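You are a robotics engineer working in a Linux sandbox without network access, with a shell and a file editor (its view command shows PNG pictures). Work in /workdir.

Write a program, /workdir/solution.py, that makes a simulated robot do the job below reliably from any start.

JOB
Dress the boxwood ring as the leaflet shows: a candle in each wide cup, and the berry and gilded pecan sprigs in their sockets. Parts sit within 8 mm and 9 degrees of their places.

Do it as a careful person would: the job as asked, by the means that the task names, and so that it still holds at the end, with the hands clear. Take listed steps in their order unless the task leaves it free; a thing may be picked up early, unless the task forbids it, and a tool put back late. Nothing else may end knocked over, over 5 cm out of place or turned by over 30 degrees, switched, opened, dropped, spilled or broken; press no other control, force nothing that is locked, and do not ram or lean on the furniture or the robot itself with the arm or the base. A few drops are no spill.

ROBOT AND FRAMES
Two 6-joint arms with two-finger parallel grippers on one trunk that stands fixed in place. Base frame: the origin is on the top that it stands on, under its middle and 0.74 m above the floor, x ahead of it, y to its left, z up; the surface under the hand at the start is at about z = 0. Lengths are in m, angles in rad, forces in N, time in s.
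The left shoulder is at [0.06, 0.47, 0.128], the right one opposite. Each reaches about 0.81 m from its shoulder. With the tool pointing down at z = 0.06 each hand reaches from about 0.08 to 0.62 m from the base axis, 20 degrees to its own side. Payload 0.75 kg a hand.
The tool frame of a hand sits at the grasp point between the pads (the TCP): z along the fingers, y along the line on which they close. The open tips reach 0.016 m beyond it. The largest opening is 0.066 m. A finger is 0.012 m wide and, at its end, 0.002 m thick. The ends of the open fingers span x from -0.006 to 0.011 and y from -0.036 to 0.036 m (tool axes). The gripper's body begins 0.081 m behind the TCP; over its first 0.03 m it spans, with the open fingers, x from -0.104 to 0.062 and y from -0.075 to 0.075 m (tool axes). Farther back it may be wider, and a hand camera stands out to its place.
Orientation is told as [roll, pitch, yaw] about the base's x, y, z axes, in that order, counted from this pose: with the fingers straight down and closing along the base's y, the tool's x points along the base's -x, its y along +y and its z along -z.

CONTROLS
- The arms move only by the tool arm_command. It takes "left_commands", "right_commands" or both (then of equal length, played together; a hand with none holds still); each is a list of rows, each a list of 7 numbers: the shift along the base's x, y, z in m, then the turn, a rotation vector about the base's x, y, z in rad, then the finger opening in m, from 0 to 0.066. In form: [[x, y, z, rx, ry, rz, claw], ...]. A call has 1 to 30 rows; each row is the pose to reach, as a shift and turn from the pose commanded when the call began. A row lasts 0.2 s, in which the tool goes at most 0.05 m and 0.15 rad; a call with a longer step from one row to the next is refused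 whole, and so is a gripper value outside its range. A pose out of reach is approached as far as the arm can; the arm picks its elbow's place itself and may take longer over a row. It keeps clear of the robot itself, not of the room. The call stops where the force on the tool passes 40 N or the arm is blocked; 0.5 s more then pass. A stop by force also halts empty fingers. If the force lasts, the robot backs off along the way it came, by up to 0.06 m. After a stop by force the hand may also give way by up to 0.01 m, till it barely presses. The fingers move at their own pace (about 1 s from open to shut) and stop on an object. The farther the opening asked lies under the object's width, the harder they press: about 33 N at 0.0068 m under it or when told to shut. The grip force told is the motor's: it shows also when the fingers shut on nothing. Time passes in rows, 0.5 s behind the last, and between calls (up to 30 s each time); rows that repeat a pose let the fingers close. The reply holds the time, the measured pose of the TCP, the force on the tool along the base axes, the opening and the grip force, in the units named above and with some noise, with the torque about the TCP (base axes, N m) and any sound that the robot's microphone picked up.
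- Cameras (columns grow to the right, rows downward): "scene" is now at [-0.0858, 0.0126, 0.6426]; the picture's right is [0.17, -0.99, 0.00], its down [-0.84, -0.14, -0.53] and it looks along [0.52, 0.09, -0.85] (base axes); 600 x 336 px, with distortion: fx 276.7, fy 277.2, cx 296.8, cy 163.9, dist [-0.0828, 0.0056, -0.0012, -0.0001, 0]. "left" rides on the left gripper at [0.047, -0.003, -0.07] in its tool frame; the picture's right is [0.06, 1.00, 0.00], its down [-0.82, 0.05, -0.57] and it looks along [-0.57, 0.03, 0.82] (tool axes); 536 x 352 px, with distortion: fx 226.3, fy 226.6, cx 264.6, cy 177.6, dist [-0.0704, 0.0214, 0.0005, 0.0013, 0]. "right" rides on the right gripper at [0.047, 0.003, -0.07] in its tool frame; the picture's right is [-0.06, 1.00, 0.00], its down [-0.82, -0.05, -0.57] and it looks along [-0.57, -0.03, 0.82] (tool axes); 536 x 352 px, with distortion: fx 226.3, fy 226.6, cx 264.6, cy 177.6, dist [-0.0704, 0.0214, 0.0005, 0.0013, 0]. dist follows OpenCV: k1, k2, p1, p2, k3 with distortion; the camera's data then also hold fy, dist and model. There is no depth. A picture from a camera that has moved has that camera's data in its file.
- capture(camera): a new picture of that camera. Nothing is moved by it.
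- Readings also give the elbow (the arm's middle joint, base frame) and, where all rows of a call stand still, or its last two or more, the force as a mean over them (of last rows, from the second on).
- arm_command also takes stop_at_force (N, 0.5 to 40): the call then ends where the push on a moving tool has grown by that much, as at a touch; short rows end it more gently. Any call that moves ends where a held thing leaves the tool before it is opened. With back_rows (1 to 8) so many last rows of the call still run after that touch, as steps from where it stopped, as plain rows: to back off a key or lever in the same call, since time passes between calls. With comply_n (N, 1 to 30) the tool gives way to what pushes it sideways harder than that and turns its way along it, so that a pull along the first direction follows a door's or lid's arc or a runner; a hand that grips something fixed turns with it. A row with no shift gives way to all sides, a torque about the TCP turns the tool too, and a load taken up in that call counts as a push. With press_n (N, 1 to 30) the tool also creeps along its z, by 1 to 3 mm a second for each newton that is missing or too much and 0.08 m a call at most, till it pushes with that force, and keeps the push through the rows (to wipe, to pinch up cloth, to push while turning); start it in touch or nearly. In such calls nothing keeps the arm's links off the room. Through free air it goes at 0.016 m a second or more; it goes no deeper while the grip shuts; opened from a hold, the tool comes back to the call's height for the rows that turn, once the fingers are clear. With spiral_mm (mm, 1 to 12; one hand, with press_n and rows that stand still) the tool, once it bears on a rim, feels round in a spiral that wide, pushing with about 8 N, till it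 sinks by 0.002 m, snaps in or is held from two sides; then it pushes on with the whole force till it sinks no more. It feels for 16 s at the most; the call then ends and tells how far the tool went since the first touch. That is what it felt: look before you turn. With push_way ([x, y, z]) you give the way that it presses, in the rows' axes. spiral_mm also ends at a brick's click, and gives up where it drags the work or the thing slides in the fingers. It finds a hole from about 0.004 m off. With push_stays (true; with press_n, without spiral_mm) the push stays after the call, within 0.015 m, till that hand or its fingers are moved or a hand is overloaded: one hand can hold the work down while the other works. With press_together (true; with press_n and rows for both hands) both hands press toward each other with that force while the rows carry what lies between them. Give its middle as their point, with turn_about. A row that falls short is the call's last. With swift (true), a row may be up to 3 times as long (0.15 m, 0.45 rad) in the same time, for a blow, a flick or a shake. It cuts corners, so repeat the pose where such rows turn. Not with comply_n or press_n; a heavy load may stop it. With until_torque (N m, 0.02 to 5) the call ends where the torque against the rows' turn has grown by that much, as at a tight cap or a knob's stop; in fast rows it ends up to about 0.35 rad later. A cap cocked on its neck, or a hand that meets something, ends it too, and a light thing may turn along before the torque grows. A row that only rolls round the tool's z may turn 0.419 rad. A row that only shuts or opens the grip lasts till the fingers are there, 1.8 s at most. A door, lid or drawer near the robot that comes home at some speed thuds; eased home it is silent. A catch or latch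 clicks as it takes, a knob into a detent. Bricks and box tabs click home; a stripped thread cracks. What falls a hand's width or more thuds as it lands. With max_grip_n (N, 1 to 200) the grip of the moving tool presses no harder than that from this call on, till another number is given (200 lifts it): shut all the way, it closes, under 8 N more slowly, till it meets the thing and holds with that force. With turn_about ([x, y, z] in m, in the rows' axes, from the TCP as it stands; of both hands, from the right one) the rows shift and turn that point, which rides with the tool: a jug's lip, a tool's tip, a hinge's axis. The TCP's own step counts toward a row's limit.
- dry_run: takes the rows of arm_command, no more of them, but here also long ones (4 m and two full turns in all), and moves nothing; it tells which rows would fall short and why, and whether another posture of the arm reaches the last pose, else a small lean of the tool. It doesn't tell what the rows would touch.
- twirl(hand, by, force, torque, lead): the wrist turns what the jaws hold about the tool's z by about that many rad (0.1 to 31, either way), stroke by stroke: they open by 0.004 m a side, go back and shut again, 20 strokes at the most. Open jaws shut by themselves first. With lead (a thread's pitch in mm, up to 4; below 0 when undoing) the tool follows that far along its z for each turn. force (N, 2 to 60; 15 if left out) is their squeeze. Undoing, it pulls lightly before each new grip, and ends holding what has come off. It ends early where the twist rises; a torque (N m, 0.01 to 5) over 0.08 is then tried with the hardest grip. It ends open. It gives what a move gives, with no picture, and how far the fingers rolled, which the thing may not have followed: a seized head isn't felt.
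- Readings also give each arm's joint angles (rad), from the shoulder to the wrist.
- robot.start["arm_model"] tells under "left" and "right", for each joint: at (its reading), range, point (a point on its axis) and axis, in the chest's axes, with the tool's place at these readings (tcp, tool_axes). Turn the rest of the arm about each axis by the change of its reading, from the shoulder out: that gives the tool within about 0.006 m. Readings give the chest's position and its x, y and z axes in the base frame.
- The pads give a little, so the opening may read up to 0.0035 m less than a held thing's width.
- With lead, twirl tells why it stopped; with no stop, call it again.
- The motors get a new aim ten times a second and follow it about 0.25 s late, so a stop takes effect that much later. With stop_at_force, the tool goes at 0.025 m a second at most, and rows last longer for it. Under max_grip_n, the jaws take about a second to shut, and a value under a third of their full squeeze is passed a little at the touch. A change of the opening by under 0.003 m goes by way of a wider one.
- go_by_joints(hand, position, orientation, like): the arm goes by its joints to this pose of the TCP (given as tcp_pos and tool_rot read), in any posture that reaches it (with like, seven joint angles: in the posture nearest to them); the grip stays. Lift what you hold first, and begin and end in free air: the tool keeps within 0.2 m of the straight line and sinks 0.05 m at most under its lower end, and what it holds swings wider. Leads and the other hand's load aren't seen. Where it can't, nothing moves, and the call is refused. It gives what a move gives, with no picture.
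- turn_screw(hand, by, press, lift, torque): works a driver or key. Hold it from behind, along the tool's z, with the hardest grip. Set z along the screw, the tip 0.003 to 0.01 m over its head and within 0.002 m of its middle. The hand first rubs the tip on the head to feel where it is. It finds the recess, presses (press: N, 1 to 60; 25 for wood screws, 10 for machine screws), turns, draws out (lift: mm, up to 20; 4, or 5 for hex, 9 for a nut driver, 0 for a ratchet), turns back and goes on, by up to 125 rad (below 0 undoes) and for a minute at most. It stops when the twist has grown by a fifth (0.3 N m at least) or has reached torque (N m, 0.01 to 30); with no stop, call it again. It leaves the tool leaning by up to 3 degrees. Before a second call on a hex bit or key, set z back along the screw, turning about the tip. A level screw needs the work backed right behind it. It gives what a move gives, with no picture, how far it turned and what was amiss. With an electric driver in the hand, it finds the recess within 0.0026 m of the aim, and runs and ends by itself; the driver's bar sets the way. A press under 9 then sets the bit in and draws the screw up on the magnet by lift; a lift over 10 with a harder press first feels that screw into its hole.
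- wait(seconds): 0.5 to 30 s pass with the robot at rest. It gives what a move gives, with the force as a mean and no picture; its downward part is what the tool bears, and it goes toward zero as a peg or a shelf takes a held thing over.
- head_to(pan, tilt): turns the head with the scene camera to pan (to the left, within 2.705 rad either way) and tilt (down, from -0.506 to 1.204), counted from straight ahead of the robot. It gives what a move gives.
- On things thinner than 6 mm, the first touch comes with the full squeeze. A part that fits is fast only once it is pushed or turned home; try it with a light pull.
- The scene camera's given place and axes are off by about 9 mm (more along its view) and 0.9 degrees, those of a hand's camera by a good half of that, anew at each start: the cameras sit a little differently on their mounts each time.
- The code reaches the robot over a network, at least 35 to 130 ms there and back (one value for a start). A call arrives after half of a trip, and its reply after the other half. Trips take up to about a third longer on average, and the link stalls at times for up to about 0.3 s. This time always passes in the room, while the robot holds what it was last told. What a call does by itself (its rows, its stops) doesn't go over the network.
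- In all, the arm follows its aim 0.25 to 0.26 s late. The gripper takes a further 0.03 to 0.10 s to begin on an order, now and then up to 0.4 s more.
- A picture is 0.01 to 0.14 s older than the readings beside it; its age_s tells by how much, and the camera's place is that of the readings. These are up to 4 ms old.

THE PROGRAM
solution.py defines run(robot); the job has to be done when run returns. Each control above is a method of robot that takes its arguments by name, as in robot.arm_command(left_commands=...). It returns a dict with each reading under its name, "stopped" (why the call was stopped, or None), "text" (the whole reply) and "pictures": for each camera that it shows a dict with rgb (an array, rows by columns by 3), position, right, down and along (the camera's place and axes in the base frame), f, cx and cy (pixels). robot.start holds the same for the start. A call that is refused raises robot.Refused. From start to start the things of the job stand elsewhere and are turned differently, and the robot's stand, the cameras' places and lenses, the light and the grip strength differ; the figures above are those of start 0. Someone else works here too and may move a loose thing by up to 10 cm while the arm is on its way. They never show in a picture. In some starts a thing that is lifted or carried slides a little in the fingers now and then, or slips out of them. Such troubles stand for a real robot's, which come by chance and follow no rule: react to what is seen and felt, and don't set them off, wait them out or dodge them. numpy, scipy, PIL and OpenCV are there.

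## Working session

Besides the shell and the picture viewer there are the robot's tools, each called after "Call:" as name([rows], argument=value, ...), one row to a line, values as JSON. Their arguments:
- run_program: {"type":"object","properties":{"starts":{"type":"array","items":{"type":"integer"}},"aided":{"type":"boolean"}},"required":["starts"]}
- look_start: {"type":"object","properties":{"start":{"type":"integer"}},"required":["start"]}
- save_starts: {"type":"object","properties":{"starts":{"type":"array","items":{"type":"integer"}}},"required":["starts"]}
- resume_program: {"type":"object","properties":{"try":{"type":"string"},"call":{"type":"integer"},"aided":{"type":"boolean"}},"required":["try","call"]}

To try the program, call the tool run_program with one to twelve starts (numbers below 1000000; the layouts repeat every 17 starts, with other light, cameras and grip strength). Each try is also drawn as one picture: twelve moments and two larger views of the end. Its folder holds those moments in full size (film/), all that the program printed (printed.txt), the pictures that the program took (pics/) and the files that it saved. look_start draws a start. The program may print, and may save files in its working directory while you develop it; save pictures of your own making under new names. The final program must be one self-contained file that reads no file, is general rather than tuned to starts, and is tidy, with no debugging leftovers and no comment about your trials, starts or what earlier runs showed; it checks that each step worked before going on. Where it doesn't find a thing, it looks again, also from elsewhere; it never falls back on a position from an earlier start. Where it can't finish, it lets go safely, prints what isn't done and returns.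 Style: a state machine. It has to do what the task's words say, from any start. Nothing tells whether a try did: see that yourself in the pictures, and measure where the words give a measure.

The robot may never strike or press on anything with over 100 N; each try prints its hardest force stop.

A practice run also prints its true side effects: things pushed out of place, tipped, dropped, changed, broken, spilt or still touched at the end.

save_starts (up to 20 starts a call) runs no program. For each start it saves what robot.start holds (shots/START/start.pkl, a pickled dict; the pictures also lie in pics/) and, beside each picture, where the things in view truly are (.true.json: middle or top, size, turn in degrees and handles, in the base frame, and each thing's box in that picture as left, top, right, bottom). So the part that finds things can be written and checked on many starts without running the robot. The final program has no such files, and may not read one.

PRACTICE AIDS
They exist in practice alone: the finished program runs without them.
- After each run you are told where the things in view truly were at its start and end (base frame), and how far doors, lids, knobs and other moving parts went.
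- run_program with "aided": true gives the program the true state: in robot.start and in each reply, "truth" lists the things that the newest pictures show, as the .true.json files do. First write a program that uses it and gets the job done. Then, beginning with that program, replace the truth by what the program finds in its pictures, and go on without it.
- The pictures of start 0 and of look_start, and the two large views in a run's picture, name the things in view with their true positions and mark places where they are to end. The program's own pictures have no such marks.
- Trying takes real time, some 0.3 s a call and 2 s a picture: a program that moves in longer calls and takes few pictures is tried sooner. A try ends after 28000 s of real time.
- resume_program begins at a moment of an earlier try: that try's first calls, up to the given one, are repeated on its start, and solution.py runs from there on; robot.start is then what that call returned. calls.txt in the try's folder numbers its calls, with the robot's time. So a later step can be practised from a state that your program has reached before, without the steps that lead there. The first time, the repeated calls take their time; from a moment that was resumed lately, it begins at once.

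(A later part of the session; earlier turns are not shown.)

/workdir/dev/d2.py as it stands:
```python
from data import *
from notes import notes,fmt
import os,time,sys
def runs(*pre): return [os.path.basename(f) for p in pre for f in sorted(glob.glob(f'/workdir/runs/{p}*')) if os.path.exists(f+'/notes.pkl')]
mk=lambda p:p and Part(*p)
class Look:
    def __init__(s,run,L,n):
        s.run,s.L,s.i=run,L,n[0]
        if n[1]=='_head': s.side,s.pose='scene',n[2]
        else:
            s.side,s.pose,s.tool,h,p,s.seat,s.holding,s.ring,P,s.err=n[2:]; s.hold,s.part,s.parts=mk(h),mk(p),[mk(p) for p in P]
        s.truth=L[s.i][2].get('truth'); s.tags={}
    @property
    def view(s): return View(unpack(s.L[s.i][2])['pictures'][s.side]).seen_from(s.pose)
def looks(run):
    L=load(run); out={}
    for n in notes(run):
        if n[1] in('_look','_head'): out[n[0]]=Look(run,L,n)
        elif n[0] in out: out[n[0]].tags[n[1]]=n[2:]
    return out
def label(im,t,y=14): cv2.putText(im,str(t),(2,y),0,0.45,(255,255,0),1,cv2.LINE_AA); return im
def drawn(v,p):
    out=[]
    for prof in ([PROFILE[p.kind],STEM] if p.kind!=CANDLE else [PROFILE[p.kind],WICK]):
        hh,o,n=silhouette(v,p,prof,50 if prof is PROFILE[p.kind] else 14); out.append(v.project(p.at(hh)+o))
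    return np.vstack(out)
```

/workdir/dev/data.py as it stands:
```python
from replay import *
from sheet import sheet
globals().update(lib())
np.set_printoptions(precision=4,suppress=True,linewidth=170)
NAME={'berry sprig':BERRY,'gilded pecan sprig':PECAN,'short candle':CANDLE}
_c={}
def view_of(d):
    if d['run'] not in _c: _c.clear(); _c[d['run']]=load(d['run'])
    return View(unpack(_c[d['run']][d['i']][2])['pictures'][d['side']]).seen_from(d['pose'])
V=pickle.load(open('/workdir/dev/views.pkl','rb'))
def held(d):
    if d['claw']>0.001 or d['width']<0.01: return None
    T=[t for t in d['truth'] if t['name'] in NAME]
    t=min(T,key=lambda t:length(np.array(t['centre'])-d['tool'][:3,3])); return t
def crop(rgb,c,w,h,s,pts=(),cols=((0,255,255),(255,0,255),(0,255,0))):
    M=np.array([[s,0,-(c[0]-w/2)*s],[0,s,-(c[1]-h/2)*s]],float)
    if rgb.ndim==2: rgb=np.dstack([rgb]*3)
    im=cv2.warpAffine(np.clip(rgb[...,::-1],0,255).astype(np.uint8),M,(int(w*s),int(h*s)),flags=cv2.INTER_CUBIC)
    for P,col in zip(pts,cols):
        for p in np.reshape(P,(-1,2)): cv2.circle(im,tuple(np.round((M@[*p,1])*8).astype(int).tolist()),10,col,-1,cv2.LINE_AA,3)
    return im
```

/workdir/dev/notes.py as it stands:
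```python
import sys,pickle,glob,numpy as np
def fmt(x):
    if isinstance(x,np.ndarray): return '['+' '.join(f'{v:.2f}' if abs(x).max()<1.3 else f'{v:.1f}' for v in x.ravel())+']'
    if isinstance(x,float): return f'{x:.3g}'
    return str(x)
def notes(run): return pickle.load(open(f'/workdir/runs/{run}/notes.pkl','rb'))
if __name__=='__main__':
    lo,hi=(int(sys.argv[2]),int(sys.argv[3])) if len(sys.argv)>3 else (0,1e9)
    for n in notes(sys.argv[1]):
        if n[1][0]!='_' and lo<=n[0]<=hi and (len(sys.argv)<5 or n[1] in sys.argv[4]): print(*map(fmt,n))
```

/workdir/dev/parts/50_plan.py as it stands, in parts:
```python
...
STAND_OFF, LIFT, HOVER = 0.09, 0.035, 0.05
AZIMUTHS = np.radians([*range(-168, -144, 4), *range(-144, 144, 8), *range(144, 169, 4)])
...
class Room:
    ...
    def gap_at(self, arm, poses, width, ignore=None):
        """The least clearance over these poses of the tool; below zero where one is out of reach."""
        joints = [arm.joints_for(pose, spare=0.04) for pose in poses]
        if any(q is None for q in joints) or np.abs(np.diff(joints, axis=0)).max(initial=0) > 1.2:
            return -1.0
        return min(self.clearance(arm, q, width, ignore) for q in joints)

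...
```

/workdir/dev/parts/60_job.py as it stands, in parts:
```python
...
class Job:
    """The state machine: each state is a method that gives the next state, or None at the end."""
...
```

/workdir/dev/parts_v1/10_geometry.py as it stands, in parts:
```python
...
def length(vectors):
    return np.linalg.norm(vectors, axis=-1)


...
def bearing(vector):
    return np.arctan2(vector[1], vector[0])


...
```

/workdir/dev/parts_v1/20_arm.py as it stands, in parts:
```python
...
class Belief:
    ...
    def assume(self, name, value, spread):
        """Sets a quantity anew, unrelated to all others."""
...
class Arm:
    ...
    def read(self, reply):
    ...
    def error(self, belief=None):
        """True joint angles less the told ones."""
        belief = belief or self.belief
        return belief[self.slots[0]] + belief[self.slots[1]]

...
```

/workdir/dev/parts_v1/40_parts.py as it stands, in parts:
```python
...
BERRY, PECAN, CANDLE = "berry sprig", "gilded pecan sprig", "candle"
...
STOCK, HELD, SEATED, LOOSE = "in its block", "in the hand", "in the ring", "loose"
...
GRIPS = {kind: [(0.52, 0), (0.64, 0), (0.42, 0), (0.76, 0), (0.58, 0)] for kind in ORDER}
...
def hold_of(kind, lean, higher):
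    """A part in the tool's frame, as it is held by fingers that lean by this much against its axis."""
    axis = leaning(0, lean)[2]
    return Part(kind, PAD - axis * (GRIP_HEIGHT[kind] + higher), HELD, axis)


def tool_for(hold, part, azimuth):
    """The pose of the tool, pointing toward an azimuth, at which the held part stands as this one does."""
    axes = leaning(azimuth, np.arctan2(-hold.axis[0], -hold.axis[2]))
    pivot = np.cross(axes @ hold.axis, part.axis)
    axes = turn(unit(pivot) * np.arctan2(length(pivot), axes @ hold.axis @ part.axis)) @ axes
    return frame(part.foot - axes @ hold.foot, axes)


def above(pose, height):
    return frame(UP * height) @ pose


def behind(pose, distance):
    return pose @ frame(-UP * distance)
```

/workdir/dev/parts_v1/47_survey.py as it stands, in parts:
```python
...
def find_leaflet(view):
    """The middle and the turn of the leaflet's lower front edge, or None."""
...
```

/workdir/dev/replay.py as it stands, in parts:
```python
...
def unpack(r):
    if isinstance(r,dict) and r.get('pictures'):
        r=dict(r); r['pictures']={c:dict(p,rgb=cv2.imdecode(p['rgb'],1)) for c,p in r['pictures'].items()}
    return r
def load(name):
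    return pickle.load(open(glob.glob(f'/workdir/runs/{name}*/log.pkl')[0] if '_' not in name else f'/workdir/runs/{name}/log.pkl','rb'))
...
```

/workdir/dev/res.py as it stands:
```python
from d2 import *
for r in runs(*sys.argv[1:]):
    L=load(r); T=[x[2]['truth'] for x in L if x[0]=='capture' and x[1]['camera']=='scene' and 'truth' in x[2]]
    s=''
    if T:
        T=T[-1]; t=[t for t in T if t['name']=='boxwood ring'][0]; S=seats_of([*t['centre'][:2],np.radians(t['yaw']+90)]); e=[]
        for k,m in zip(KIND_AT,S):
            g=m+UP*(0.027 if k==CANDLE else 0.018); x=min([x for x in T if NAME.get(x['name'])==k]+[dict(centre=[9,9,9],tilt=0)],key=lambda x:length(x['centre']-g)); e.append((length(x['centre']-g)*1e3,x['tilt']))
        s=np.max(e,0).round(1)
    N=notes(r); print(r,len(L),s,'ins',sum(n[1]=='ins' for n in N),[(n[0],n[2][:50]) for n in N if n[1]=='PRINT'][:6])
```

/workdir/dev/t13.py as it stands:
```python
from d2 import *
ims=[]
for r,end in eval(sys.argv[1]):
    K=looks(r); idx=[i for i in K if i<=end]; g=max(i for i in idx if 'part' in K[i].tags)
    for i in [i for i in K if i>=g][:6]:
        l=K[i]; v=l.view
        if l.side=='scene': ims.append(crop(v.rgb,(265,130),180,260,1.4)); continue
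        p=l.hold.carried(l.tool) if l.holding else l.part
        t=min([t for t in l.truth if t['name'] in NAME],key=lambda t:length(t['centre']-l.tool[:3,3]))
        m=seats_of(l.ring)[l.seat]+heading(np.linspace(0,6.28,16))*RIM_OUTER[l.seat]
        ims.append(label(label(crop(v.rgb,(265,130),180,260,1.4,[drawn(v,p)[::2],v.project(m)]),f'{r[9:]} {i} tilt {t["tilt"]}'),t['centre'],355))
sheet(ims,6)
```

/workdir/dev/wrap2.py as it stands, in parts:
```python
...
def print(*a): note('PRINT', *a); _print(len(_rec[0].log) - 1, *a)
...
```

Call:
run_program(starts=[13,14,15,16,1026,1030,1021,1023,1027,1028,1029,1032], aided=true)

```text
start 13: the program ran to its end; ended at 532 s after 633 calls; force stops 0; side effects: none; picture: runs/018_start13/film.png
truly, at the start (base frame, m): boxwood ring middle [0.256, 0.032, 0.023], turned -89.0 degrees; berry sprig middle [0.2, -0.221, 0.046], turned -101.0 degrees; berry sprig middle [0.186, -0.294, 0.046], turned -101.0 degrees; berry sprig middle [0.172, -0.366, 0.046], turned -101.0 degrees; gilded pecan sprig middle [0.273, -0.235, 0.046], turned -101.0 degrees; gilded pecan sprig middle [0.259, -0.307, 0.046], turned -101.0 degrees; gilded pecan sprig middle [0.245, -0.38, 0.046], turned -101.0 degrees; short candle middle [0.22, 0.378, 0.055], turned -78.0 degrees; short candle middle [0.235, 0.311, 0.055], turned -78.0 degrees; short candle middle [0.249, 0.245, 0.055], turned -78.0 degrees; candle ring leaflet middle [0.57, -0.018, 0.133], turned -93.0 degrees; sprig block middle [0.223, -0.3, 0.013], turned -101.0 degrees; candle block middle [0.235, 0.311, 0.013], turned -78.0 degrees
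truly, at the end (base frame, m): boxwood ring middle [0.256, 0.032, 0.023], turned -89.0 degrees; berry sprig middle [0.321, 0.088, 0.064], turned -95.0 degrees; berry sprig middle [0.175, 0.06, 0.064], turned -13.0 degrees; berry sprig middle [0.272, -0.051, 0.064], turned 121.0 degrees; gilded pecan sprig middle [0.175, -0.001, 0.064], turned -65.0 degrees; gilded pecan sprig middle [0.269, 0.114, 0.064], turned -135.0 degrees; gilded pecan sprig middle [0.321, -0.022, 0.064], turned -105.0 degrees; short candle middle [0.213, 0.104, 0.073], turned -20.0 degrees; short candle middle [0.214, -0.042, 0.073], turned -61.0 degrees; short candle middle [0.34, 0.033, 0.073], turned -22.0 degrees; candle block middle [0.234, 0.312, 0.013], turned -78.0 degrees; sprig block middle [0.223, -0.301, 0.013], turned -101.0 degrees

start 14: the program ran to its end; ended at 478 s after 340 calls; force stops 0; side effects: none; picture: runs/018_start14/film.png
truly, at the start (base frame, m): boxwood ring middle [0.211, 0.011, 0.023], turned -81.0 degrees; berry sprig middle [0.248, -0.243, 0.046], turned -71.0 degrees; berry sprig middle [0.273, -0.313, 0.046], turned -71.0 degrees; berry sprig middle [0.297, -0.383, 0.046], turned -71.0 degrees; gilded pecan sprig middle [0.318, -0.219, 0.046], turned -71.0 degrees; gilded pecan sprig middle [0.342, -0.289, 0.046], turned -71.0 degrees; gilded pecan sprig middle [0.367, -0.359, 0.046], turned -71.0 degrees; short candle middle [0.319, 0.326, 0.055], turned -127.0 degrees; short candle middle [0.278, 0.272, 0.055], turned -127.0 degrees; short candle middle [0.237, 0.218, 0.055], turned -127.0 degrees; candle ring leaflet middle [0.578, 0.044, 0.133], turned -89.0 degrees; sprig block middle [0.308, -0.301, 0.013],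 turned -71.0 degrees; candle block middle [0.278, 0.272, 0.013], turned -127.0 degrees
truly, at the end (base frame, m): boxwood ring middle [0.211, 0.011, 0.023], turned -81.0 degrees; berry sprig middle [0.239, -0.068, 0.064], turned -55.0 degrees; berry sprig middle [0.128, 0.028, 0.064], turned -23.0 degrees; berry sprig middle [0.267, 0.074, 0.064], turned -30.0 degrees; gilded pecan sprig middle [0.285, -0.032, 0.064], turned -52.0 degrees; gilded pecan sprig middle [0.137, -0.029, 0.064], turned -23.0 degrees; gilded pecan sprig middle [0.211, 0.095, 0.064], turned -97.0 degrees; short candle middle [0.295, 0.025, 0.073], turned -114.0 degrees; short candle middle [0.181, -0.068, 0.073], turned -102.0 degrees; short candle middle [0.157, 0.077, 0.073], turned -68.0 degrees; sprig block middle [0.307, -0.301, 0.013], turned -71.0 degrees; candle block middle [0.277, 0.273, 0.013], turned -127.0 degrees

start 15: the program ran to its end; ended at 455 s after 336 calls; force stops 0; side effects: none; picture: runs/018_start15/film.png
truly, at the start (base frame, m): boxwood ring middle [0.244, 0.041, 0.023], turned -78.0 degrees; berry sprig middle [0.195, -0.153, 0.046], turned -98.0 degrees; berry sprig middle [0.184, -0.226, 0.046], turned -98.0 degrees; berry sprig middle [0.173, -0.299, 0.046], turned -98.0 degrees; gilded pecan sprig middle [0.268, -0.164, 0.046], turned -98.0 degrees; gilded pecan sprig middle [0.257, -0.237, 0.046], turned -98.0 degrees; gilded pecan sprig middle [0.247, -0.31, 0.046], turned -98.0 degrees; short candle middle [0.362, 0.424, 0.055], turned -106.0 degrees; short candle middle [0.344, 0.359, 0.055], turned -106.0 degrees; short candle middle [0.325, 0.294, 0.055], turned -106.0 degrees; candle ring leaflet middle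 [0.557, 0.074, 0.133], turned -80.0 degrees; sprig block middle [0.221, -0.231, 0.013], turned -98.0 degrees; candle block middle [0.344, 0.359, 0.013], turned -106.0 degrees
truly, at the end (base frame, m): boxwood ring middle [0.244, 0.041, 0.023], turned -78.0 degrees; berry sprig middle [0.16, 0.054, 0.064], turned -78.0 degrees; berry sprig middle [0.296, 0.108, 0.064], turned -94.0 degrees; berry sprig middle [0.275, -0.037, 0.064], turned -35.0 degrees; gilded pecan sprig middle [0.319, 0.001, 0.064], turned -117.0 degrees; gilded pecan sprig middle [0.239, 0.128, 0.064], turned -138.0 degrees; gilded pecan sprig middle [0.172, -0.002, 0.064], turned -78.0 degrees; short candle middle [0.187, 0.105, 0.073], turned -135.0 degrees; short candle middle [0.327, 0.059, 0.073], turned -102.0 degrees; short candle middle [0.217, -0.04, 0.073], turned -89.0 degrees; candle block middle [0.343, 0.359, 0.013], turned -106.0 degrees; sprig block middle [0.221, -0.232, 0.013], turned -98.0 degrees; cracker bridge middle [0.145, -0.69, 0.012], turned -84.0 degrees; candle ring leaflet middle [0.557, 0.074, 0.133], turned -80.0 degrees

start 16: the program ran to its end; ended at 512 s after 431 calls; force stops 0; side effects: none; picture: runs/018_start16/film.png
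truly, at the start (base frame, m): boxwood ring middle [0.249, 0.01, 0.023], turned -88.0 degrees; berry sprig middle [0.123, -0.17, 0.046], turned -105.0 degrees; berry sprig middle [0.104, -0.242, 0.046], turned -105.0 degrees; berry sprig middle [0.085, -0.313, 0.046], turned -105.0 degrees; gilded pecan sprig middle [0.195, -0.189, 0.046], turned -105.0 degrees; gilded pecan sprig middle [0.176, -0.261, 0.046], turned -105.0 degrees; gilded pecan sprig middle [0.156, -0.332, 0.046], turned -105.0 degrees; short candle middle [0.292, 0.359, 0.055], turned -121.0 degrees; short candle middle [0.257, 0.301, 0.055], turned -121.0 degrees; short candle middle [0.222, 0.243, 0.055], turned -121.0 degrees; candle ring leaflet middle [0.527, -0.068, 0.133], turned -80.0 degrees; candle block middle [0.257, 0.301, 0.013], turned -121.0 degrees; sprig block middle [0.14, -0.251, 0.013], turned -105.0 degrees
truly, at the end (base frame, m): boxwood ring middle [0.249, 0.01, 0.023], turned -88.0 degrees; berry sprig middle [0.313, 0.066, 0.064], turned -102.0 degrees; berry sprig middle [0.169, 0.037, 0.064], turned -83.0 degrees; berry sprig middle [0.266, -0.073, 0.064], turned 159.0 degrees; gilded pecan sprig middle [0.316, -0.044, 0.064], turned -142.0 degrees; gilded pecan sprig middle [0.262, 0.094, 0.064], turned 177.0 degrees; gilded pecan sprig middle [0.171, -0.021, 0.064], turned -4.0 degrees; short candle middle [0.334, 0.012, 0.073], turned -116.0 degrees; short candle middle [0.21, -0.065, 0.073], turned -100.0 degrees; short candle middle [0.205, 0.082, 0.073], turned -57.0 degrees; candle block middle [0.256, 0.301, 0.013], turned -121.0 degrees; sprig block middle [0.14, -0.251, 0.013], turned -105.0 degrees; candle ring leaflet middle [0.527, -0.068, 0.133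], turned -80.0 degrees

start 1026: the program ran to its end; ended at 692 s after 526 calls; force stops 0; side effects: none; picture: runs/018_start1026/film.png
truly, at the start (base frame, m): boxwood ring middle [0.27, 0.007, 0.023], turned -78.0 degrees; berry sprig middle [0.215, -0.238, 0.046], turned -98.0 degrees; berry sprig middle [0.206, -0.312, 0.046], turned -98.0 degrees; berry sprig middle [0.196, -0.385, 0.046], turned -98.0 degrees; gilded pecan sprig middle [0.289, -0.248, 0.046], turned -98.0 degrees; gilded pecan sprig middle [0.279, -0.322, 0.046], turned -98.0 degrees; gilded pecan sprig middle [0.269, -0.395, 0.046], turned -98.0 degrees; short candle middle [0.122, 0.352, 0.055], turned -61.0 degrees; short candle middle [0.155, 0.293, 0.055], turned -61.0 degrees; short candle middle [0.187, 0.233, 0.055], turned -61.0 degrees; sprig block middle [0.242, -0.317, 0.013], turned -98.0 degrees; candle ring leaflet middle [0.558, -0.046, 0.133], turned -96.0 degrees; candle block middle [0.155, 0.293, 0.013], turned -61.0 degrees
truly, at the end (base frame, m): boxwood ring middle [0.27, 0.007, 0.023], turned -78.0 degrees; berry sprig middle [0.32, 0.072, 0.064], turned -90.0 degrees; berry sprig middle [0.187, 0.019, 0.064], turned -14.0 degrees; berry sprig middle [0.302, -0.073, 0.064], turned 162.0 degrees; gilded pecan sprig middle [0.347, -0.031, 0.064], turned -97.0 degrees; gilded pecan sprig middle [0.269, 0.092, 0.064], turned -150.0 degrees; gilded pecan sprig middle [0.2, -0.037, 0.064], turned -52.0 degrees; short candle middle [0.365, 0.16, 0.011], turned 154.0 degrees; short candle middle [0.353, 0.025, 0.073], turned -144.0 degrees; short candle middle [0.245, -0.074, 0.073], turned 12.0 degrees; sprig block middle [0.241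, -0.317, 0.013], turned -98.0 degrees; candle block middle [0.154, 0.293, 0.013], turned -61.0 degrees
396 line_up: the seat is not where it was
420 line_up: the seat is not where it was
445 line_up: the seat is not where it was
469 line_up: the seat is not where it was
486 calibrate: the left arm stopped: stopped in row 5 (left hand): the held thing left the tool; the commanded pose is now the measured one
491 choose: no candle is in view
495 choose: no candle is in view
499 choose: no candle is in view
503 choose: no candle is in view
507 choose: no candle is in view
511 choose: no candle is in view
515 choose: no candle is in view
519 choose: no candle is in view
523 choose: no candle is in view
526 Not done: 1 of 3 seats lack their candle.

start 1030: the program ran to its end; ended at 916 s after 759 calls; force stops 0; side effects: none; picture: runs/018_start1030/film.png
truly, at the start (base frame, m): boxwood ring middle [0.195, 0.009, 0.023], turned -91.0 degrees; berry sprig middle [0.112, -0.204, 0.046], turned -87.0 degrees; berry sprig middle [0.116, -0.278, 0.046], turned -87.0 degrees; berry sprig middle [0.12, -0.352, 0.046], turned -87.0 degrees; gilded pecan sprig middle [0.186, -0.2, 0.046], turned -87.0 degrees; gilded pecan sprig middle [0.19, -0.274, 0.046], turned -87.0 degrees; gilded pecan sprig middle [0.194, -0.348, 0.046], turned -87.0 degrees; short candle middle [0.132, 0.365, 0.055], turned -81.0 degrees; short candle middle [0.143, 0.298, 0.055], turned -81.0 degrees; short candle middle [0.154, 0.231, 0.055], turned -81.0 degrees; candle ring leaflet middle [0.461, -0.065, 0.133], turned -84.0 degrees; sprig block middle [0.153, -0.276, 0.013], turned -87.0 degrees; candle block middle [0.143, 0.298, 0.013], turned -81.0 degrees
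truly, at the end (base frame, m): boxwood ring middle [0.195, 0.009, 0.023], turned -91.0 degrees; berry sprig middle [0.261, 0.063, 0.064], turned -89.0 degrees; berry sprig middle [0.118, 0.039, 0.064], turned -7.0 degrees; berry sprig middle [0.209, -0.075, 0.064], turned 70.0 degrees; gilded pecan sprig middle [0.115, -0.018, 0.064], turned -69.0 degrees; gilded pecan sprig middle [0.211, 0.093, 0.064], turned -166.0 degrees; gilded pecan sprig middle [0.263, -0.046, 0.064], turned -41.0 degrees; short candle middle [0.334, 0.138, 0.011], turned 125.0 degrees; short candle middle [0.28, 0.008, 0.073], turned -177.0 degrees; short candle middle [0.152, -0.063, 0.073], turned -173.0 degrees; candle block middle [0.142, 0.299, 0.013], turned -80.0 degrees; sprig block middle [0.152, -0.277, 0.013], turned -87.0 degrees; candle ring leaflet middle [0.461, -0.065, 0.133], turned -84.0 degrees
485 line_up: the seat is not where it was
526 line_up: the seat is not where it was
542 calibrate: the left hand's camera does not find the seats
558 calibrate: the left hand's camera does not find the seats
574 calibrate: the left hand's camera does not find the seats
590 calibrate: the left hand's camera does not find the seats
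606 calibrate: the left hand's camera does not find the seats
622 calibrate: the left hand's camera does not find the seats
638 calibrate: the left hand's camera does not find the seats
654 calibrate: the left hand's camera does not find the seats
670 calibrate: the left hand's camera does not find the seats
686 calibrate: the left hand's camera does not find the seats
734 calibrate: the left hand's camera does not find the seats
750 calibrate: the left hand's camera does not find the seats
759 Not done: 1 of 3 seats lack their candle.

start 1021: the program ran to its end; ended at 515 s after 373 calls; force stops 0; side effects: none; picture: runs/018_start1021/film.png
truly, at the start (base frame, m): boxwood ring middle [0.269, 0.028, 0.023], turned -91.0 degrees; berry sprig middle [0.188, -0.189, 0.046], turned -60.0 degrees; berry sprig middle [0.225, -0.253, 0.046], turned -60.0 degrees; berry sprig middle [0.261, -0.318, 0.046], turned -60.0 degrees; gilded pecan sprig middle [0.253, -0.153, 0.046], turned -60.0 degrees; gilded pecan sprig middle [0.289, -0.217, 0.046], turned -60.0 degrees; gilded pecan sprig middle [0.326, -0.281, 0.046], turned -60.0 degrees; short candle middle [0.331, 0.372, 0.055], turned -104.0 degrees; short candle middle [0.315, 0.306, 0.055], turned -104.0 degrees; short candle middle [0.299, 0.24, 0.055], turned -104.0 degrees; candle ring leaflet middle [0.549, -0.035, 0.133], turned -89.0 degrees; sprig block middle [0.257, -0.235, 0.013], turned -60.0 degrees; candle block middle [0.315, 0.306, 0.013], turned -104.0 degrees
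truly, at the end (base frame, m): boxwood ring middle [0.269, 0.028, 0.023], turned -91.0 degrees; berry sprig middle [0.282, -0.056, 0.064], turned -64.0 degrees; berry sprig middle [0.189, 0.058, 0.064], turned -45.0 degrees; berry sprig middle [0.335, 0.082, 0.064], turned -58.0 degrees; gilded pecan sprig middle [0.188, 0.0, 0.064], turned -45.0 degrees; gilded pecan sprig middle [0.333, -0.028, 0.064], turned -90.0 degrees; gilded pecan sprig middle [0.287, 0.112, 0.064], turned -98.0 degrees; short candle middle [0.354, 0.026, 0.073], turned -116.0 degrees; short candle middle [0.227, 0.102, 0.073], turned -88.0 degrees; short candle middle [0.226, -0.045, 0.073], turned -44.0 degrees; candle block middle [0.314, 0.306, 0.013], turned -104.0 degrees; sprig block middle [0.256, -0.236, 0.013], turned -60.0 degrees

start 1023: the program ran to its end; ended at 467 s after 389 calls; force stops 0; side effects: none; picture: runs/018_start1023/film.png
truly, at the start (base frame, m): boxwood ring middle [0.268, -0.017, 0.023], turned -81.0 degrees; berry sprig middle [0.115, -0.247, 0.046], turned -60.0 degrees; berry sprig middle [0.152, -0.311, 0.046], turned -60.0 degrees; berry sprig middle [0.19, -0.375, 0.046], turned -60.0 degrees; gilded pecan sprig middle [0.179, -0.21, 0.046], turned -60.0 degrees; gilded pecan sprig middle [0.216, -0.274, 0.046], turned -60.0 degrees; gilded pecan sprig middle [0.254, -0.338, 0.046], turned -60.0 degrees; short candle middle [0.275, 0.349, 0.055], turned -103.0 degrees; short candle middle [0.259, 0.283, 0.055], turned -103.0 degrees; short candle middle [0.244, 0.216, 0.055], turned -103.0 degrees; candle block middle [0.259, 0.283, 0.013], turned -103.0 degrees; sprig block middle [0.184, -0.292, 0.013], turned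 -60.0 degrees; candle ring leaflet middle [0.536, -0.112, 0.133], turned -85.0 degrees
truly, at the end (base frame, m): boxwood ring middle [0.268, -0.017, 0.023], turned -81.0 degrees; berry sprig middle [0.324, 0.048, 0.064], turned -104.0 degrees; berry sprig middle [0.185, 0.0, 0.064], turned 20.0 degrees; berry sprig middle [0.296, -0.096, 0.064], turned 57.0 degrees; gilded pecan sprig middle [0.271, 0.069, 0.064], turned -146.0 degrees; gilded pecan sprig middle [0.194, -0.056, 0.064], turned -56.0 degrees; gilded pecan sprig middle [0.342, -0.06, 0.064], turned -87.0 degrees; short candle middle [0.352, -0.004, 0.073], turned -76.0 degrees; short candle middle [0.214, 0.05, 0.073], turned -74.0 degrees; short candle middle [0.237, -0.096, 0.073], turned 174.0 degrees; candle block middle [0.259, 0.284, 0.013], turned -103.0 degrees; sprig block middle [0.184, -0.292, 0.013], turned -60.0 degrees; candle ring leaflet middle [0.536, -0.112, 0.133], turned -85.0 degrees

start 1027: the program ran to its end; ended at 471 s after 364 calls; force stops 0; side effects: none; picture: runs/018_start1027/film.png
truly, at the start (base frame, m): boxwood ring middle [0.239, 0.045, 0.023], turned -80.0 degrees; berry sprig middle [0.261, -0.147, 0.046], turned -88.0 degrees; berry sprig middle [0.263, -0.221, 0.046], turned -88.0 degrees; berry sprig middle [0.266, -0.295, 0.046], turned -88.0 degrees; gilded pecan sprig middle [0.335, -0.144, 0.046], turned -88.0 degrees; gilded pecan sprig middle [0.337, -0.218, 0.046], turned -88.0 degrees; gilded pecan sprig middle [0.34, -0.292, 0.046], turned -88.0 degrees; short candle middle [0.401, 0.38, 0.055], turned -121.0 degrees; short candle middle [0.366, 0.322, 0.055], turned -121.0 degrees; short candle middle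 [0.33, 0.264, 0.055], turned -121.0 degrees; candle ring leaflet middle [0.573, 0.098, 0.133], turned -89.0 degrees; sprig block middle [0.3, -0.219, 0.013], turned -88.0 degrees; candle block middle [0.366, 0.322, 0.013], turned -121.0 degrees
truly, at the end (base frame, m): boxwood ring middle [0.239, 0.045, 0.023], turned -80.0 degrees; berry sprig middle [0.267, -0.035, 0.064], turned -81.0 degrees; berry sprig middle [0.155, 0.061, 0.064], turned -58.0 degrees; berry sprig middle [0.295, 0.11, 0.064], turned -60.0 degrees; gilded pecan sprig middle [0.165, 0.003, 0.064], turned -61.0 degrees; gilded pecan sprig middle [0.312, 0.002, 0.064], turned -85.0 degrees; gilded pecan sprig middle [0.24, 0.13, 0.064], turned -95.0 degrees; short candle middle [0.184, 0.111, 0.073], turned -138.0 degrees; short candle middle [0.323, 0.06, 0.073], turned -121.0 degrees; short candle middle [0.21, -0.034, 0.073], turned 154.0 degrees; candle block middle [0.365, 0.322, 0.013], turned -121.0 degrees; sprig block middle [0.3, -0.22, 0.013], turned -88.0 degrees; cracker bridge middle [0.145, -0.69, 0.012], turned -84.0 degrees; candle ring leaflet middle [0.573, 0.098, 0.133], turned -89.0 degrees
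290 line_up: the seat is not where it was

start 1028: the program ran to its end; ended at 470 s after 353 calls; force stops 0; side effects: none; picture: runs/018_start1028/film.png
truly, at the start (base frame, m): boxwood ring middle [0.244, -0.03, 0.023], turned -92.0 degrees; berry sprig middle [0.195, -0.223, 0.046], turned -87.0 degrees; berry sprig middle [0.199, -0.297, 0.046], turned -87.0 degrees; berry sprig middle [0.203, -0.371, 0.046], turned -87.0 degrees; gilded pecan sprig middle [0.269, -0.219, 0.046], turned -87.0 degrees; gilded pecan sprig middle [0.273, -0.293, 0.046], turned -87.0 degrees; gilded pecan sprig middle [0.277, -0.367, 0.046], turned -87.0 degrees; short candle middle [0.21, 0.304, 0.055], turned -67.0 degrees; short candle middle [0.236, 0.241, 0.055], turned -67.0 degrees; short candle middle [0.263, 0.179, 0.055], turned -67.0 degrees; sprig block middle [0.236, -0.295, 0.013], turned -87.0 degrees; candle block middle [0.236, 0.241, 0.013], turned -67.0 degrees; candle ring leaflet middle [0.503, -0.038, 0.133], turned -88.0 degrees
truly, at the end (base frame, m): boxwood ring middle [0.244, -0.03, 0.023], turned -92.0 degrees; berry sprig middle [0.31, 0.021, 0.064], turned -86.0 degrees; berry sprig middle [0.163, 0.002, 0.064], turned -13.0 degrees; berry sprig middle [0.256, -0.113, 0.064], turned 26.0 degrees; gilded pecan sprig middle [0.164, -0.057, 0.064], turned -61.0 degrees; gilded pecan sprig middle [0.263, 0.053, 0.064], turned -154.0 degrees; gilded pecan sprig middle [0.308, -0.086, 0.064], turned -103.0 degrees; short candle middle [0.204, 0.046, 0.073], turned -19.0 degrees; short candle middle [0.33, -0.032, 0.073], turned -133.0 degrees; short candle middle [0.2, -0.102, 0.073], turned -152.0 degrees; sprig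 block middle [0.235, -0.295, 0.013], turned -87.0 degrees; candle block middle [0.236, 0.242, 0.013], turned -67.0 degrees; candle ring leaflet middle [0.503, -0.038, 0.133], turned -88.0 degrees

start 1029: the program ran to its end; ended at 455 s after 343 calls; force stops 0; side effects: none; picture: runs/018_start1029/film.png
truly, at the start (base frame, m): boxwood ring middle [0.21, -0.009, 0.023], turned -96.0 degrees; berry sprig middle [0.288, -0.232, 0.046], turned -86.0 degrees; berry sprig middle [0.293, -0.305, 0.046], turned -86.0 degrees; berry sprig middle [0.298, -0.379, 0.046], turned -86.0 degrees; gilded pecan sprig middle [0.361, -0.226, 0.046], turned -86.0 degrees; gilded pecan sprig middle [0.367, -0.3, 0.046], turned -86.0 degrees; gilded pecan sprig middle [0.372, -0.374, 0.046], turned -86.0 degrees; short candle middle [0.337, 0.327, 0.055], turned -71.0 degrees; short candle middle [0.358, 0.263, 0.055], turned -71.0 degrees; short candle middle [0.38, 0.198, 0.055], turned -71.0 degrees; sprig block middle [0.33, -0.303, 0.013], turned -86.0 degrees; candle ring leaflet middle [0.575, 0.061, 0.133], turned -90.0 degrees; candle block middle [0.358, 0.263, 0.013], turned -71.0 degrees
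truly, at the end (base frame, m): boxwood ring middle [0.21, -0.009, 0.023], turned -96.0 degrees; berry sprig middle [0.213, -0.095, 0.064], turned -67.0 degrees; berry sprig middle [0.134, 0.029, 0.064], turned -52.0 degrees; berry sprig middle [0.281, 0.038, 0.064], turned -48.0 degrees; gilded pecan sprig middle [0.27, -0.069, 0.064], turned 42.0 degrees; gilded pecan sprig middle [0.234, 0.072, 0.064], turned -99.0 degrees; gilded pecan sprig middle [0.129, -0.028, 0.064], turned -22.0 degrees; short candle middle [0.295, -0.019, 0.073], turned -79.0 degrees; short candle middle [0.177, 0.069, 0.073], turned -71.0 degrees; short candle middle [0.16, -0.077, 0.073], turned -55.0 degrees; sprig block middle [0.329, -0.303, 0.013], turned -86.0 degrees; candle block middle [0.358, 0.264, 0.013], turned -71.0 degrees

start 1032: the program ran to its end; ended at 449 s after 347 calls; force stops 0; side effects: none; picture: runs/018_start1032/film.png
truly, at the start (base frame, m): boxwood ring middle [0.209, -0.008, 0.023], turned -77.0 degrees; berry sprig middle [0.323, -0.21, 0.046], turned -92.0 degrees; berry sprig middle [0.32, -0.283, 0.046], turned -92.0 degrees; berry sprig middle [0.318, -0.357, 0.046], turned -92.0 degrees; gilded pecan sprig middle [0.396, -0.212, 0.046], turned -92.0 degrees; gilded pecan sprig middle [0.394, -0.286, 0.046], turned -92.0 degrees; gilded pecan sprig middle [0.392, -0.36, 0.046], turned -92.0 degrees; short candle middle [0.236, 0.349, 0.055], turned -66.0 degrees; short candle middle [0.264, 0.287, 0.055], turned -66.0 degrees; short candle middle [0.292, 0.225, 0.055], turned -66.0 degrees; sprig block middle [0.357, -0.285, 0.013], turned -92.0 degrees; candle ring leaflet middle [0.559, 0.105, 0.133], turned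 -87.0 degrees; candle block middle [0.264, 0.287, 0.013], turned -66.0 degrees
truly, at the end (base frame, m): boxwood ring middle [0.209, -0.008, 0.023], turned -77.0 degrees; berry sprig middle [0.242, -0.088, 0.064], turned -71.0 degrees; berry sprig middle [0.125, 0.003, 0.064], turned -50.0 degrees; berry sprig middle [0.262, 0.057, 0.064], turned -37.0 degrees; gilded pecan sprig middle [0.138, -0.054, 0.064], turned -50.0 degrees; gilded pecan sprig middle [0.284, -0.049, 0.064], turned -82.0 degrees; gilded pecan sprig middle [0.204, 0.078, 0.064], turned -85.0 degrees; short candle middle [0.184, -0.09, 0.073], turned -46.0 degrees; short candle middle [0.292, 0.01, 0.073], turned -2.0 degrees; short candle middle [0.151, 0.053, 0.073], turned -42.0 degrees; sprig block middle [0.357, -0.285, 0.013], turned -92.0 degrees; candle block middle [0.264, 0.287, 0.013], turned -66.0 degrees; candle ring leaflet middle [0.559, 0.105, 0.133], turned -87.0 degrees
```

```bash
cd /workdir/dev; python res.py 018; python notes.py 018_start1026 340 400; python notes.py 018_start1030 400 490; python notes.py 018_start1027 270 292; python t13.py "[('018_start1026',396),('018_start1030',485),('018_start1027',290)]"
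```

```text
018_start1021 374 [1.9 5. ] ins 29 []
018_start1023 390 [2.2 4. ] ins 27 []
018_start1026 527 [147.   6.] ins 24 [(396, 'line_up: the seat is not where it was'), (420, 'line_up: the seat is not where it was'), (445, 'line_up: the seat is not where it was'), (469, 'line_up: the seat is not where it was'), (486, 'calibrate: the left arm stopped: stopped in row 5 '), (491, 'choose: no candle is in view')]
018_start1027 365 [1.4 0. ] ins 27 [(290, 'line_up: the seat is not where it was')]
018_start1028 354 [2.2 5. ] ins 27 []
018_start1029 344 [3.2 5. ] ins 27 []
018_start1030 760 [146.4   6. ] ins 24 [(485, 'line_up: the seat is not where it was'), (526, 'line_up: the seat is not where it was'), (542, "calibrate: the left hand's camera does not find th"), (558, "calibrate: the left hand's camera does not find th"), (574, "calibrate: the left hand's camera does not find th"), (590, "calibrate: the left hand's camera does not find th")]
018_start1032 348 [3.4 6. ] ins 27 []
018_start13 634 [3. 5.] ins 27 []
018_start14 341 [1.8 4. ] ins 27 []
018_start15 337 [2.9 5. ] ins 27 []
018_start16 432 [1.7 2. ] ins 28 []
341 stock b 0 0
341 stock g 0 0
341 stock c 1 1
353 plan 3 33.2 0.64 70 [-174.4 -45.0]
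356 part [4.4 5.3 -0.5] [0.66 0.74] [128.1 353.3 7.5]
378 plan 3 30 0.64 88 [-147.7 -45.0]
380 part [0.1 1.4 0.6] [0.60 0.69] [128.3 354.7 8.2]
382 part [-0.48 -0.45 -0.71] [0.61 0.71] [127.8 354.2 7.5]
384 part [-3.8 -2.1 -1.0] [0.60 0.71] [124.0 352.1 6.4]
389 hold [0.61 0.42 0.54] [0.92 0.28] [0.40 0.42] [0.47 0.56]
394 hold [-3.9 5.0 1.0] [2.2 -3.2] [0.27 0.34] [0.40 0.50]
394 mouth [19.1 4.4 0.0] 0.030983102
396 hold [-2.9 4.0 1.1] [1.2 -2.1] [0.28 0.34] [0.43 0.51]
396 mouth [22.6 7.9 0.0] 0.10495209
396 PRINT line_up: the seat is not where it was
400 stock b 0 0
400 stock g 0 0
400 stock c 0 0
402 ver 0 [1.0 -2.1 -2.3] [0.68 0.69]
406 stock b 0 0
406 stock g 0 0
406 stock c 1 1
427 plan 3 26.4 0.64 88 [-150.8 -36.0]
429 part [2.1 0.9 0.8] [0.58 0.65] [135.6 366.9 8.8]
452 plan 3 26.9 0.64 88 [-149.8 -36.0]
454 part [-0.67 -0.16 -0.53] [0.59 0.64] [134.9 366.8 8.2]
456 part [0.52 -0.18 0.33] [0.61 0.70] [135.5 366.6 8.6]
463 part [-0.06 -0.32 -0.43] [0.68 0.74] [135.4 366.3 8.1]
472 hold [-0.9 -1.6 -0.4] [0.17 1.12] [0.40 0.46] [0.57 0.67]
478 hold [-2.2 2.6 0.8] [-0.86 -0.53] [0.30 0.35] [0.47 0.51]
478 mouth [14.2 7.2 0.0] 0.046287127
482 hold [-2.5 2.7 1.1] [-1.5 -0.3] [0.29 0.34] [0.48 0.53]
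482 mouth [11.4 0.2 0.0] 0.046197798
485 hold [0.06 -0.23 -0.12] [-0.72 0.15] [0.48 0.53] [0.49 0.55]
485 mouth [-18.7 -7.5 0.0] 0.07715934
485 PRINT line_up: the seat is not where it was
489 stock b 0 0
489 stock g 0 0
489 stock c 0 0
272 stock b 0 0
272 stock g 0 0
272 stock c 2 2
273 plan 0 53 0.52 70 [-41.7 -32.1]
275 part [-7.7 8.9 -1.2] [0.75 0.81] [363.3 328.9 6.8]
275 plan 0 53 0.52 70 [-40.9 -32.1]
277 part [-0.42 0.30 -0.14] [0.73 0.77] [362.9 329.2 6.6]
279 part [0.38 -0.50 0.21] [0.70 0.76] [363.2 328.7 6.8]
281 part [0.83 -0.81 -0.60] [0.62 0.68] [364.1 327.9 6.2]
286 hold [-0.1 -1.0 -2.2] [0.90 -0.09] [0.39 0.45] [0.71 0.81]
288 hold [-0.02 0.18 0.17] [-0.74 -0.08] [0.60 0.68] [0.61 0.69]
288 mouth [-2.6 1.6 0.0] 0.17188248
290 hold [0.13 -0.03 -0.24] [0.12 -0.12] [0.60 0.67] [0.60 0.67]
290 mouth [-2.6 1.6 0.0] 0.26388228
290 PRINT line_up: the seat is not where it was
```

View /workdir/v/a.png

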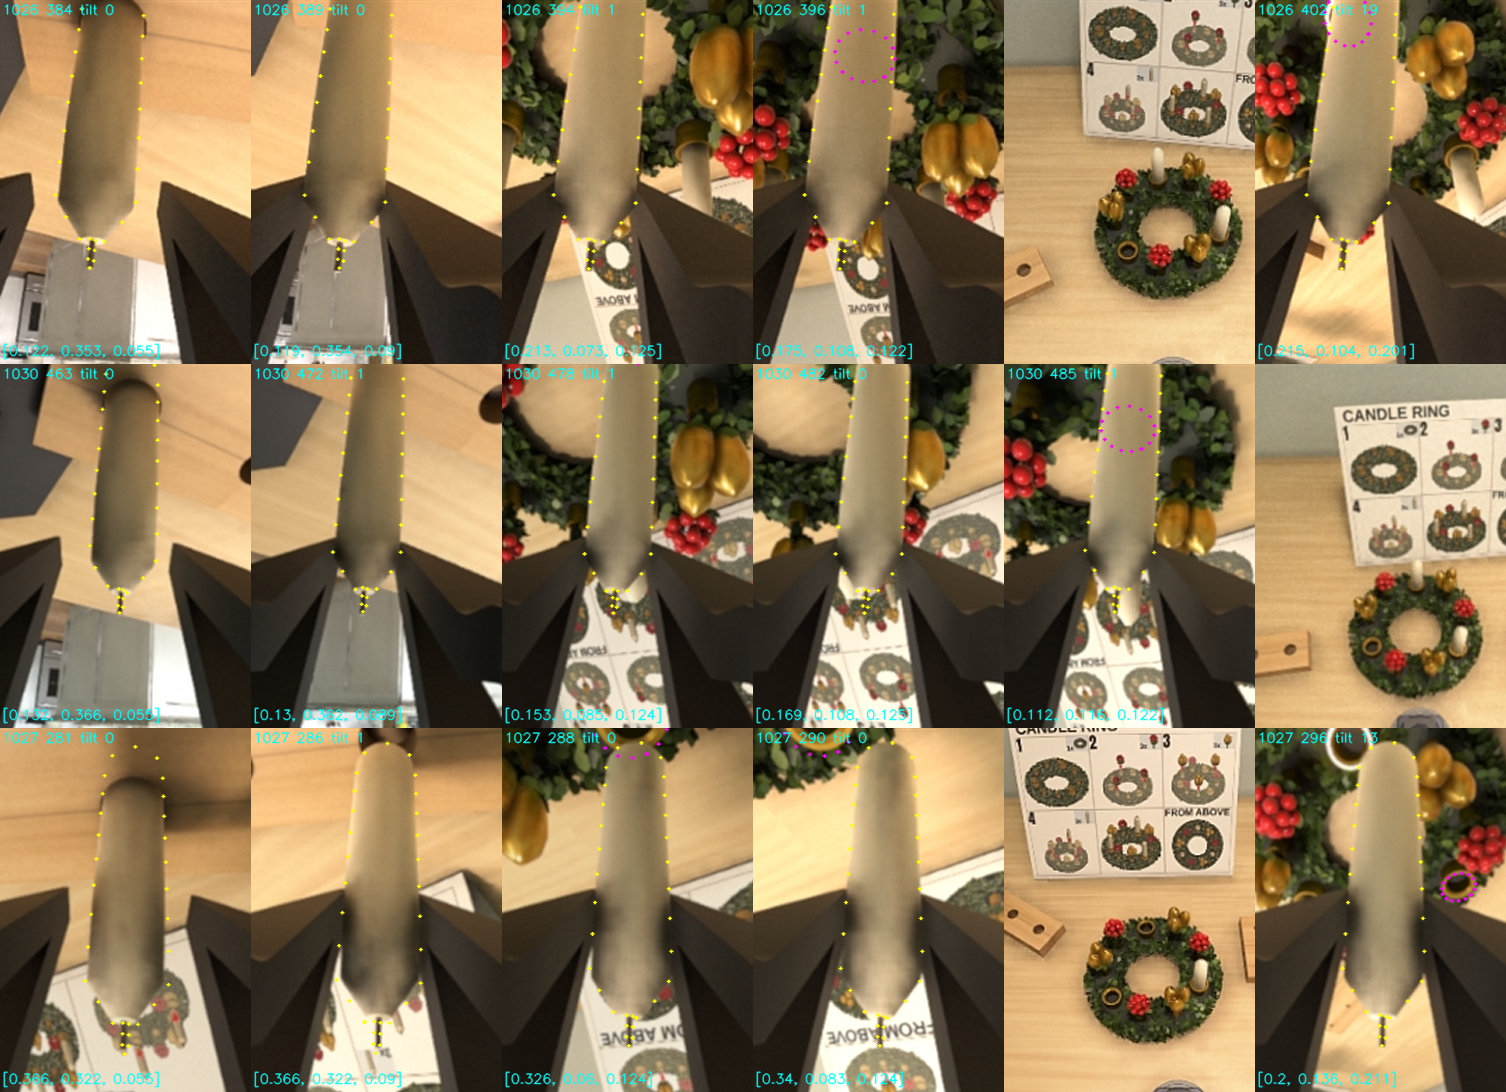

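```bash
cd /workdir/dev; cat replay.py | head -40; cat > t20.py <<'E'
from d2 import *
import re
class Fake:
    Refused=Exception
    def __init__(s,L): s.start=unpack(L[0][2])
def job_at(run,i):
    L=load(run); j=Job(Fake(L)); K=looks(run); l=K[max(k for k in K if k<=i and K[k].side!='scene')]
    last=[x[2] for x in L[:i+1] if isinstance(x[2],dict) and 'left_tcp_pos' in x[2]][-1]
    for a in j.arms: a.read(last); a.aim=a.told; a.claw=a.width
    j.arm=[a for a in j.arms if a.side==l.side][0]
    j.belief.mean[j.belief.slots[l.side+' zeros']]=l.err
    j.belief.assume('ring',l.ring,[1e-3]*3); j.room.parts=l.parts; j.room.block_spots=[p.foot for p in l.parts if p.place==STOCK]
    j.room.leaflet=find_leaflet([k for k in K.values() if k.side=='scene'][1].view)
    j.seat,j.hold,j.holding=l.seat,l.hold,l.holding
    j.part=min(l.parts,key=lambda p:length(p.foot-l.part.foot)) if not l.holding else l.part
    return j,L
if __name__=='__main__':
  for run,i,lo,hi in (('018_start1026',380,342,378),('018_start1030',454,430,452)):
    j,L=job_at(run,i); a=j.arm; print(run,j.part.foot,np.degrees(a.error()))
    out=bearing(j.part.foot-a.shoulder)
    for lean,h in GRIPS[CANDLE]+[(0.52,0.008),(0.64,0.008),(0.3,0),(0.42,0.008)]:
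        hold=hold_of(CANDLE,lean,h); s=[]
        for c in AZIMUTHS:
            pose=tool_for(hold,j.part,out+c)
            g=j.room.gap_at(a,[behind(pose,STAND_OFF),behind(pose,STAND_OFF/2),behind(pose,0.02),pose,above(pose,LIFT)],0.035,j.part)
            if g>-0.004: s.append(f'{np.degrees(out+c):.0f}:{g*1e3:.0f}')
        print(lean,h,*s)
    for k in range(lo,hi+1):
        n,kw,r=L[k]
        if n=='dry_run':
            m=re.search(r"\(row (\d+):.*?short by ([\d.]+) m",r['text']); print(k,m and m.groups(),end='; ')
    print()
E
python t20.py
```

```text
import pickle,cv2,glob,numpy as np
def unpack(r):
    if isinstance(r,dict) and r.get('pictures'):
        r=dict(r); r['pictures']={c:dict(p,rgb=cv2.imdecode(p['rgb'],1)) for c,p in r['pictures'].items()}
    return r
def load(name):
    return pickle.load(open(glob.glob(f'/workdir/runs/{name}*/log.pkl')[0] if '_' not in name else f'/workdir/runs/{name}/log.pkl','rb'))
class End(BaseException): pass
class Replay:
    class Refused(Exception): pass
    def __init__(s,name): s.all=load(name); s.i=0; s.start=unpack(s.all[0][2]); s.log=s.all[:1]
    def __getattr__(s,name):
        def call(**kw):
            if name=='capture':
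                while s.i+1<len(s.all) and s.all[s.i+1][0]!='capture': s.i+=1
            if s.i+1>=len(s.all): raise End()
            if s.all[s.i+1][0]!=name: raise End(f'diverged at {s.i}: {name} vs {s.all[s.i+1][0]}')
            s.i+=1; s.log=s.all[:s.i+1]; return unpack(s.all[s.i][2])
        return call
def pictures(name):
    """yields (call index, camera, picture, last reading, truth)"""
    last=None
    for i,(n,kw,r) in enumerate(load(name)):
        if isinstance(r,str): continue
        if 'time_s' in r: last=r
        if n=='capture': yield i,kw['camera'],unpack(r)['pictures'][kw['camera']],last,r.get('truth')
def lib(pat='*'):
    g={}; exec(compile(''.join(open(f).read() for f in sorted(glob.glob(f'/workdir/dev/parts/{pat}.py'))),'sol','exec'),g); return g
018_start1026 [0.1281 0.3533 0.0075] [ 1.2048 -0.0449  0.0419 -1.4899 -1.9962  3.7789]
0.52 0 -140:-4
0.64 0 -208:-0 -204:-0 -196:1 -188:4 -180:7 -172:7 -164:8 -156:2 -148:1 -140:1 60:-2 68:3 76:1 84:-0 88:-0 92:-0 96:0 100:1 104:2 108:4
0.42 0
0.76 0 -188:-3 -180:1 -172:4 -164:8 -156:8 -148:-2 -140:-2 44:-2 52:3 60:1 68:-3 104:-3 108:-2
0.58 0 -212:2 -208:1 -204:1 -196:-0 -188:-1 -180:-2 -172:-1 -164:-0 -156:1 -148:3 -140:-0 84:-2 88:-1 92:1 96:2 100:3 104:3 108:4
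0.64 0.018 -188:-3 -180:2 -172:3 -164:4 -156:7 -148:11 -140:2 108:-3
0.76 0.018 -172:-1 -164:3 -156:7 -148:10 -140:6 52:-1
0.52 0.008
0.64 0.008 -208:-4 -204:-4 -196:-2 -188:1 -180:5 -172:5 -164:6 -156:9 -148:9 -140:2 68:-2 76:-2 84:-4 88:-4 92:-4 96:-3 100:-2 104:-1 108:1
0.3 0
0.42 0.008
343 ('9', '0.019'); 344 ('9', '0.019'); 345 ('9', '0.018'); 346 ('9', '0.021'); 347 ('9', '0.019'); 348 ('9', '0.016'); 349 ('9', '0.019'); 350 ('9', '0.017'); 351 ('9', '0.009'); 352 None; 353 None; 357 ('9', '0.022'); 358 ('9', '0.022'); 359 ('9', '0.024'); 360 ('9', '0.021'); 361 ('9', '0.021'); 362 ('9', '0.022'); 363 ('9', '0.024'); 364 ('9', '0.02'); 365 ('9', '0.023'); 366 ('9', '0.018'); 367 ('9', '0.015'); 368 ('9', '0.023'); 369 ('9', '0.023'); 370 ('9', '0.024'); 371 ('9', '0.024'); 372 ('9', '0.021'); 373 ('9', '0.021'); 374 ('9', '0.021'); 375 ('9', '0.021'); 376 ('9', '0.015'); 377 None; 378 None; 
018_start1030 [0.1356 0.3669 0.0088] [ 0.0079  0.0643 -0.7305 -1.0189  0.4943  0.752 ]
0.52 0 -174:-3 -166:-1 -158:3 -150:5 -142:3
0.64 0 -210:-0 -206:-1 -202:-1 -198:-1 -190:1 -182:3 -174:2 -166:3 -158:5 -150:2 -142:2 -134:-3 82:-3 90:-1 94:-1 98:-1 102:-0 106:1
0.42 0
0.76 0 -182:-3 -174:-1 -166:3 -158:6 -150:1 -142:-1 -134:-1 58:-2 66:-2 74:-3
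0.58 0 -210:1 -206:1 -202:1 -198:1 -190:2 -182:3 -174:2 -166:3 -158:4 -150:4 -142:3
0.64 0.018 -182:-4 -174:-0 -166:4 -158:9 -150:9 -142:4 -134:-3
0.76 0.018 -166:-3 -158:1 -150:5 -142:6 -134:1 58:-3
0.52 0.008 -166:-2 -158:1 -150:6 -142:3
0.64 0.008 -210:-3 -206:-4 -190:-3 -182:-0 -174:2 -166:3 -158:6 -150:9 -142:4 -134:-3 98:-4 102:-3 106:-2
0.3 0
0.42 0.008
430 ('9', '0.027'); 431 ('9', '0.026'); 432 ('9', '0.028'); 433 ('9', '0.029'); 434 ('9', '0.029'); 435 ('9', '0.029'); 436 ('9', '0.03'); 437 ('9', '0.03'); 438 ('9', '0.031'); 439 ('9', '0.031'); 440 ('9', '0.031'); 441 ('9', '0.032'); 442 ('9', '0.027'); 443 ('9', '0.027'); 444 ('9', '0.028'); 445 ('9', '0.028'); 446 ('9', '0.029'); 447 ('9', '0.029'); 448 ('9', '0.029'); 449 ('9', '0.029'); 450 ('9', '0.029'); 451 ('9', '0.006'); 452 ('9', '0.004'); 
```

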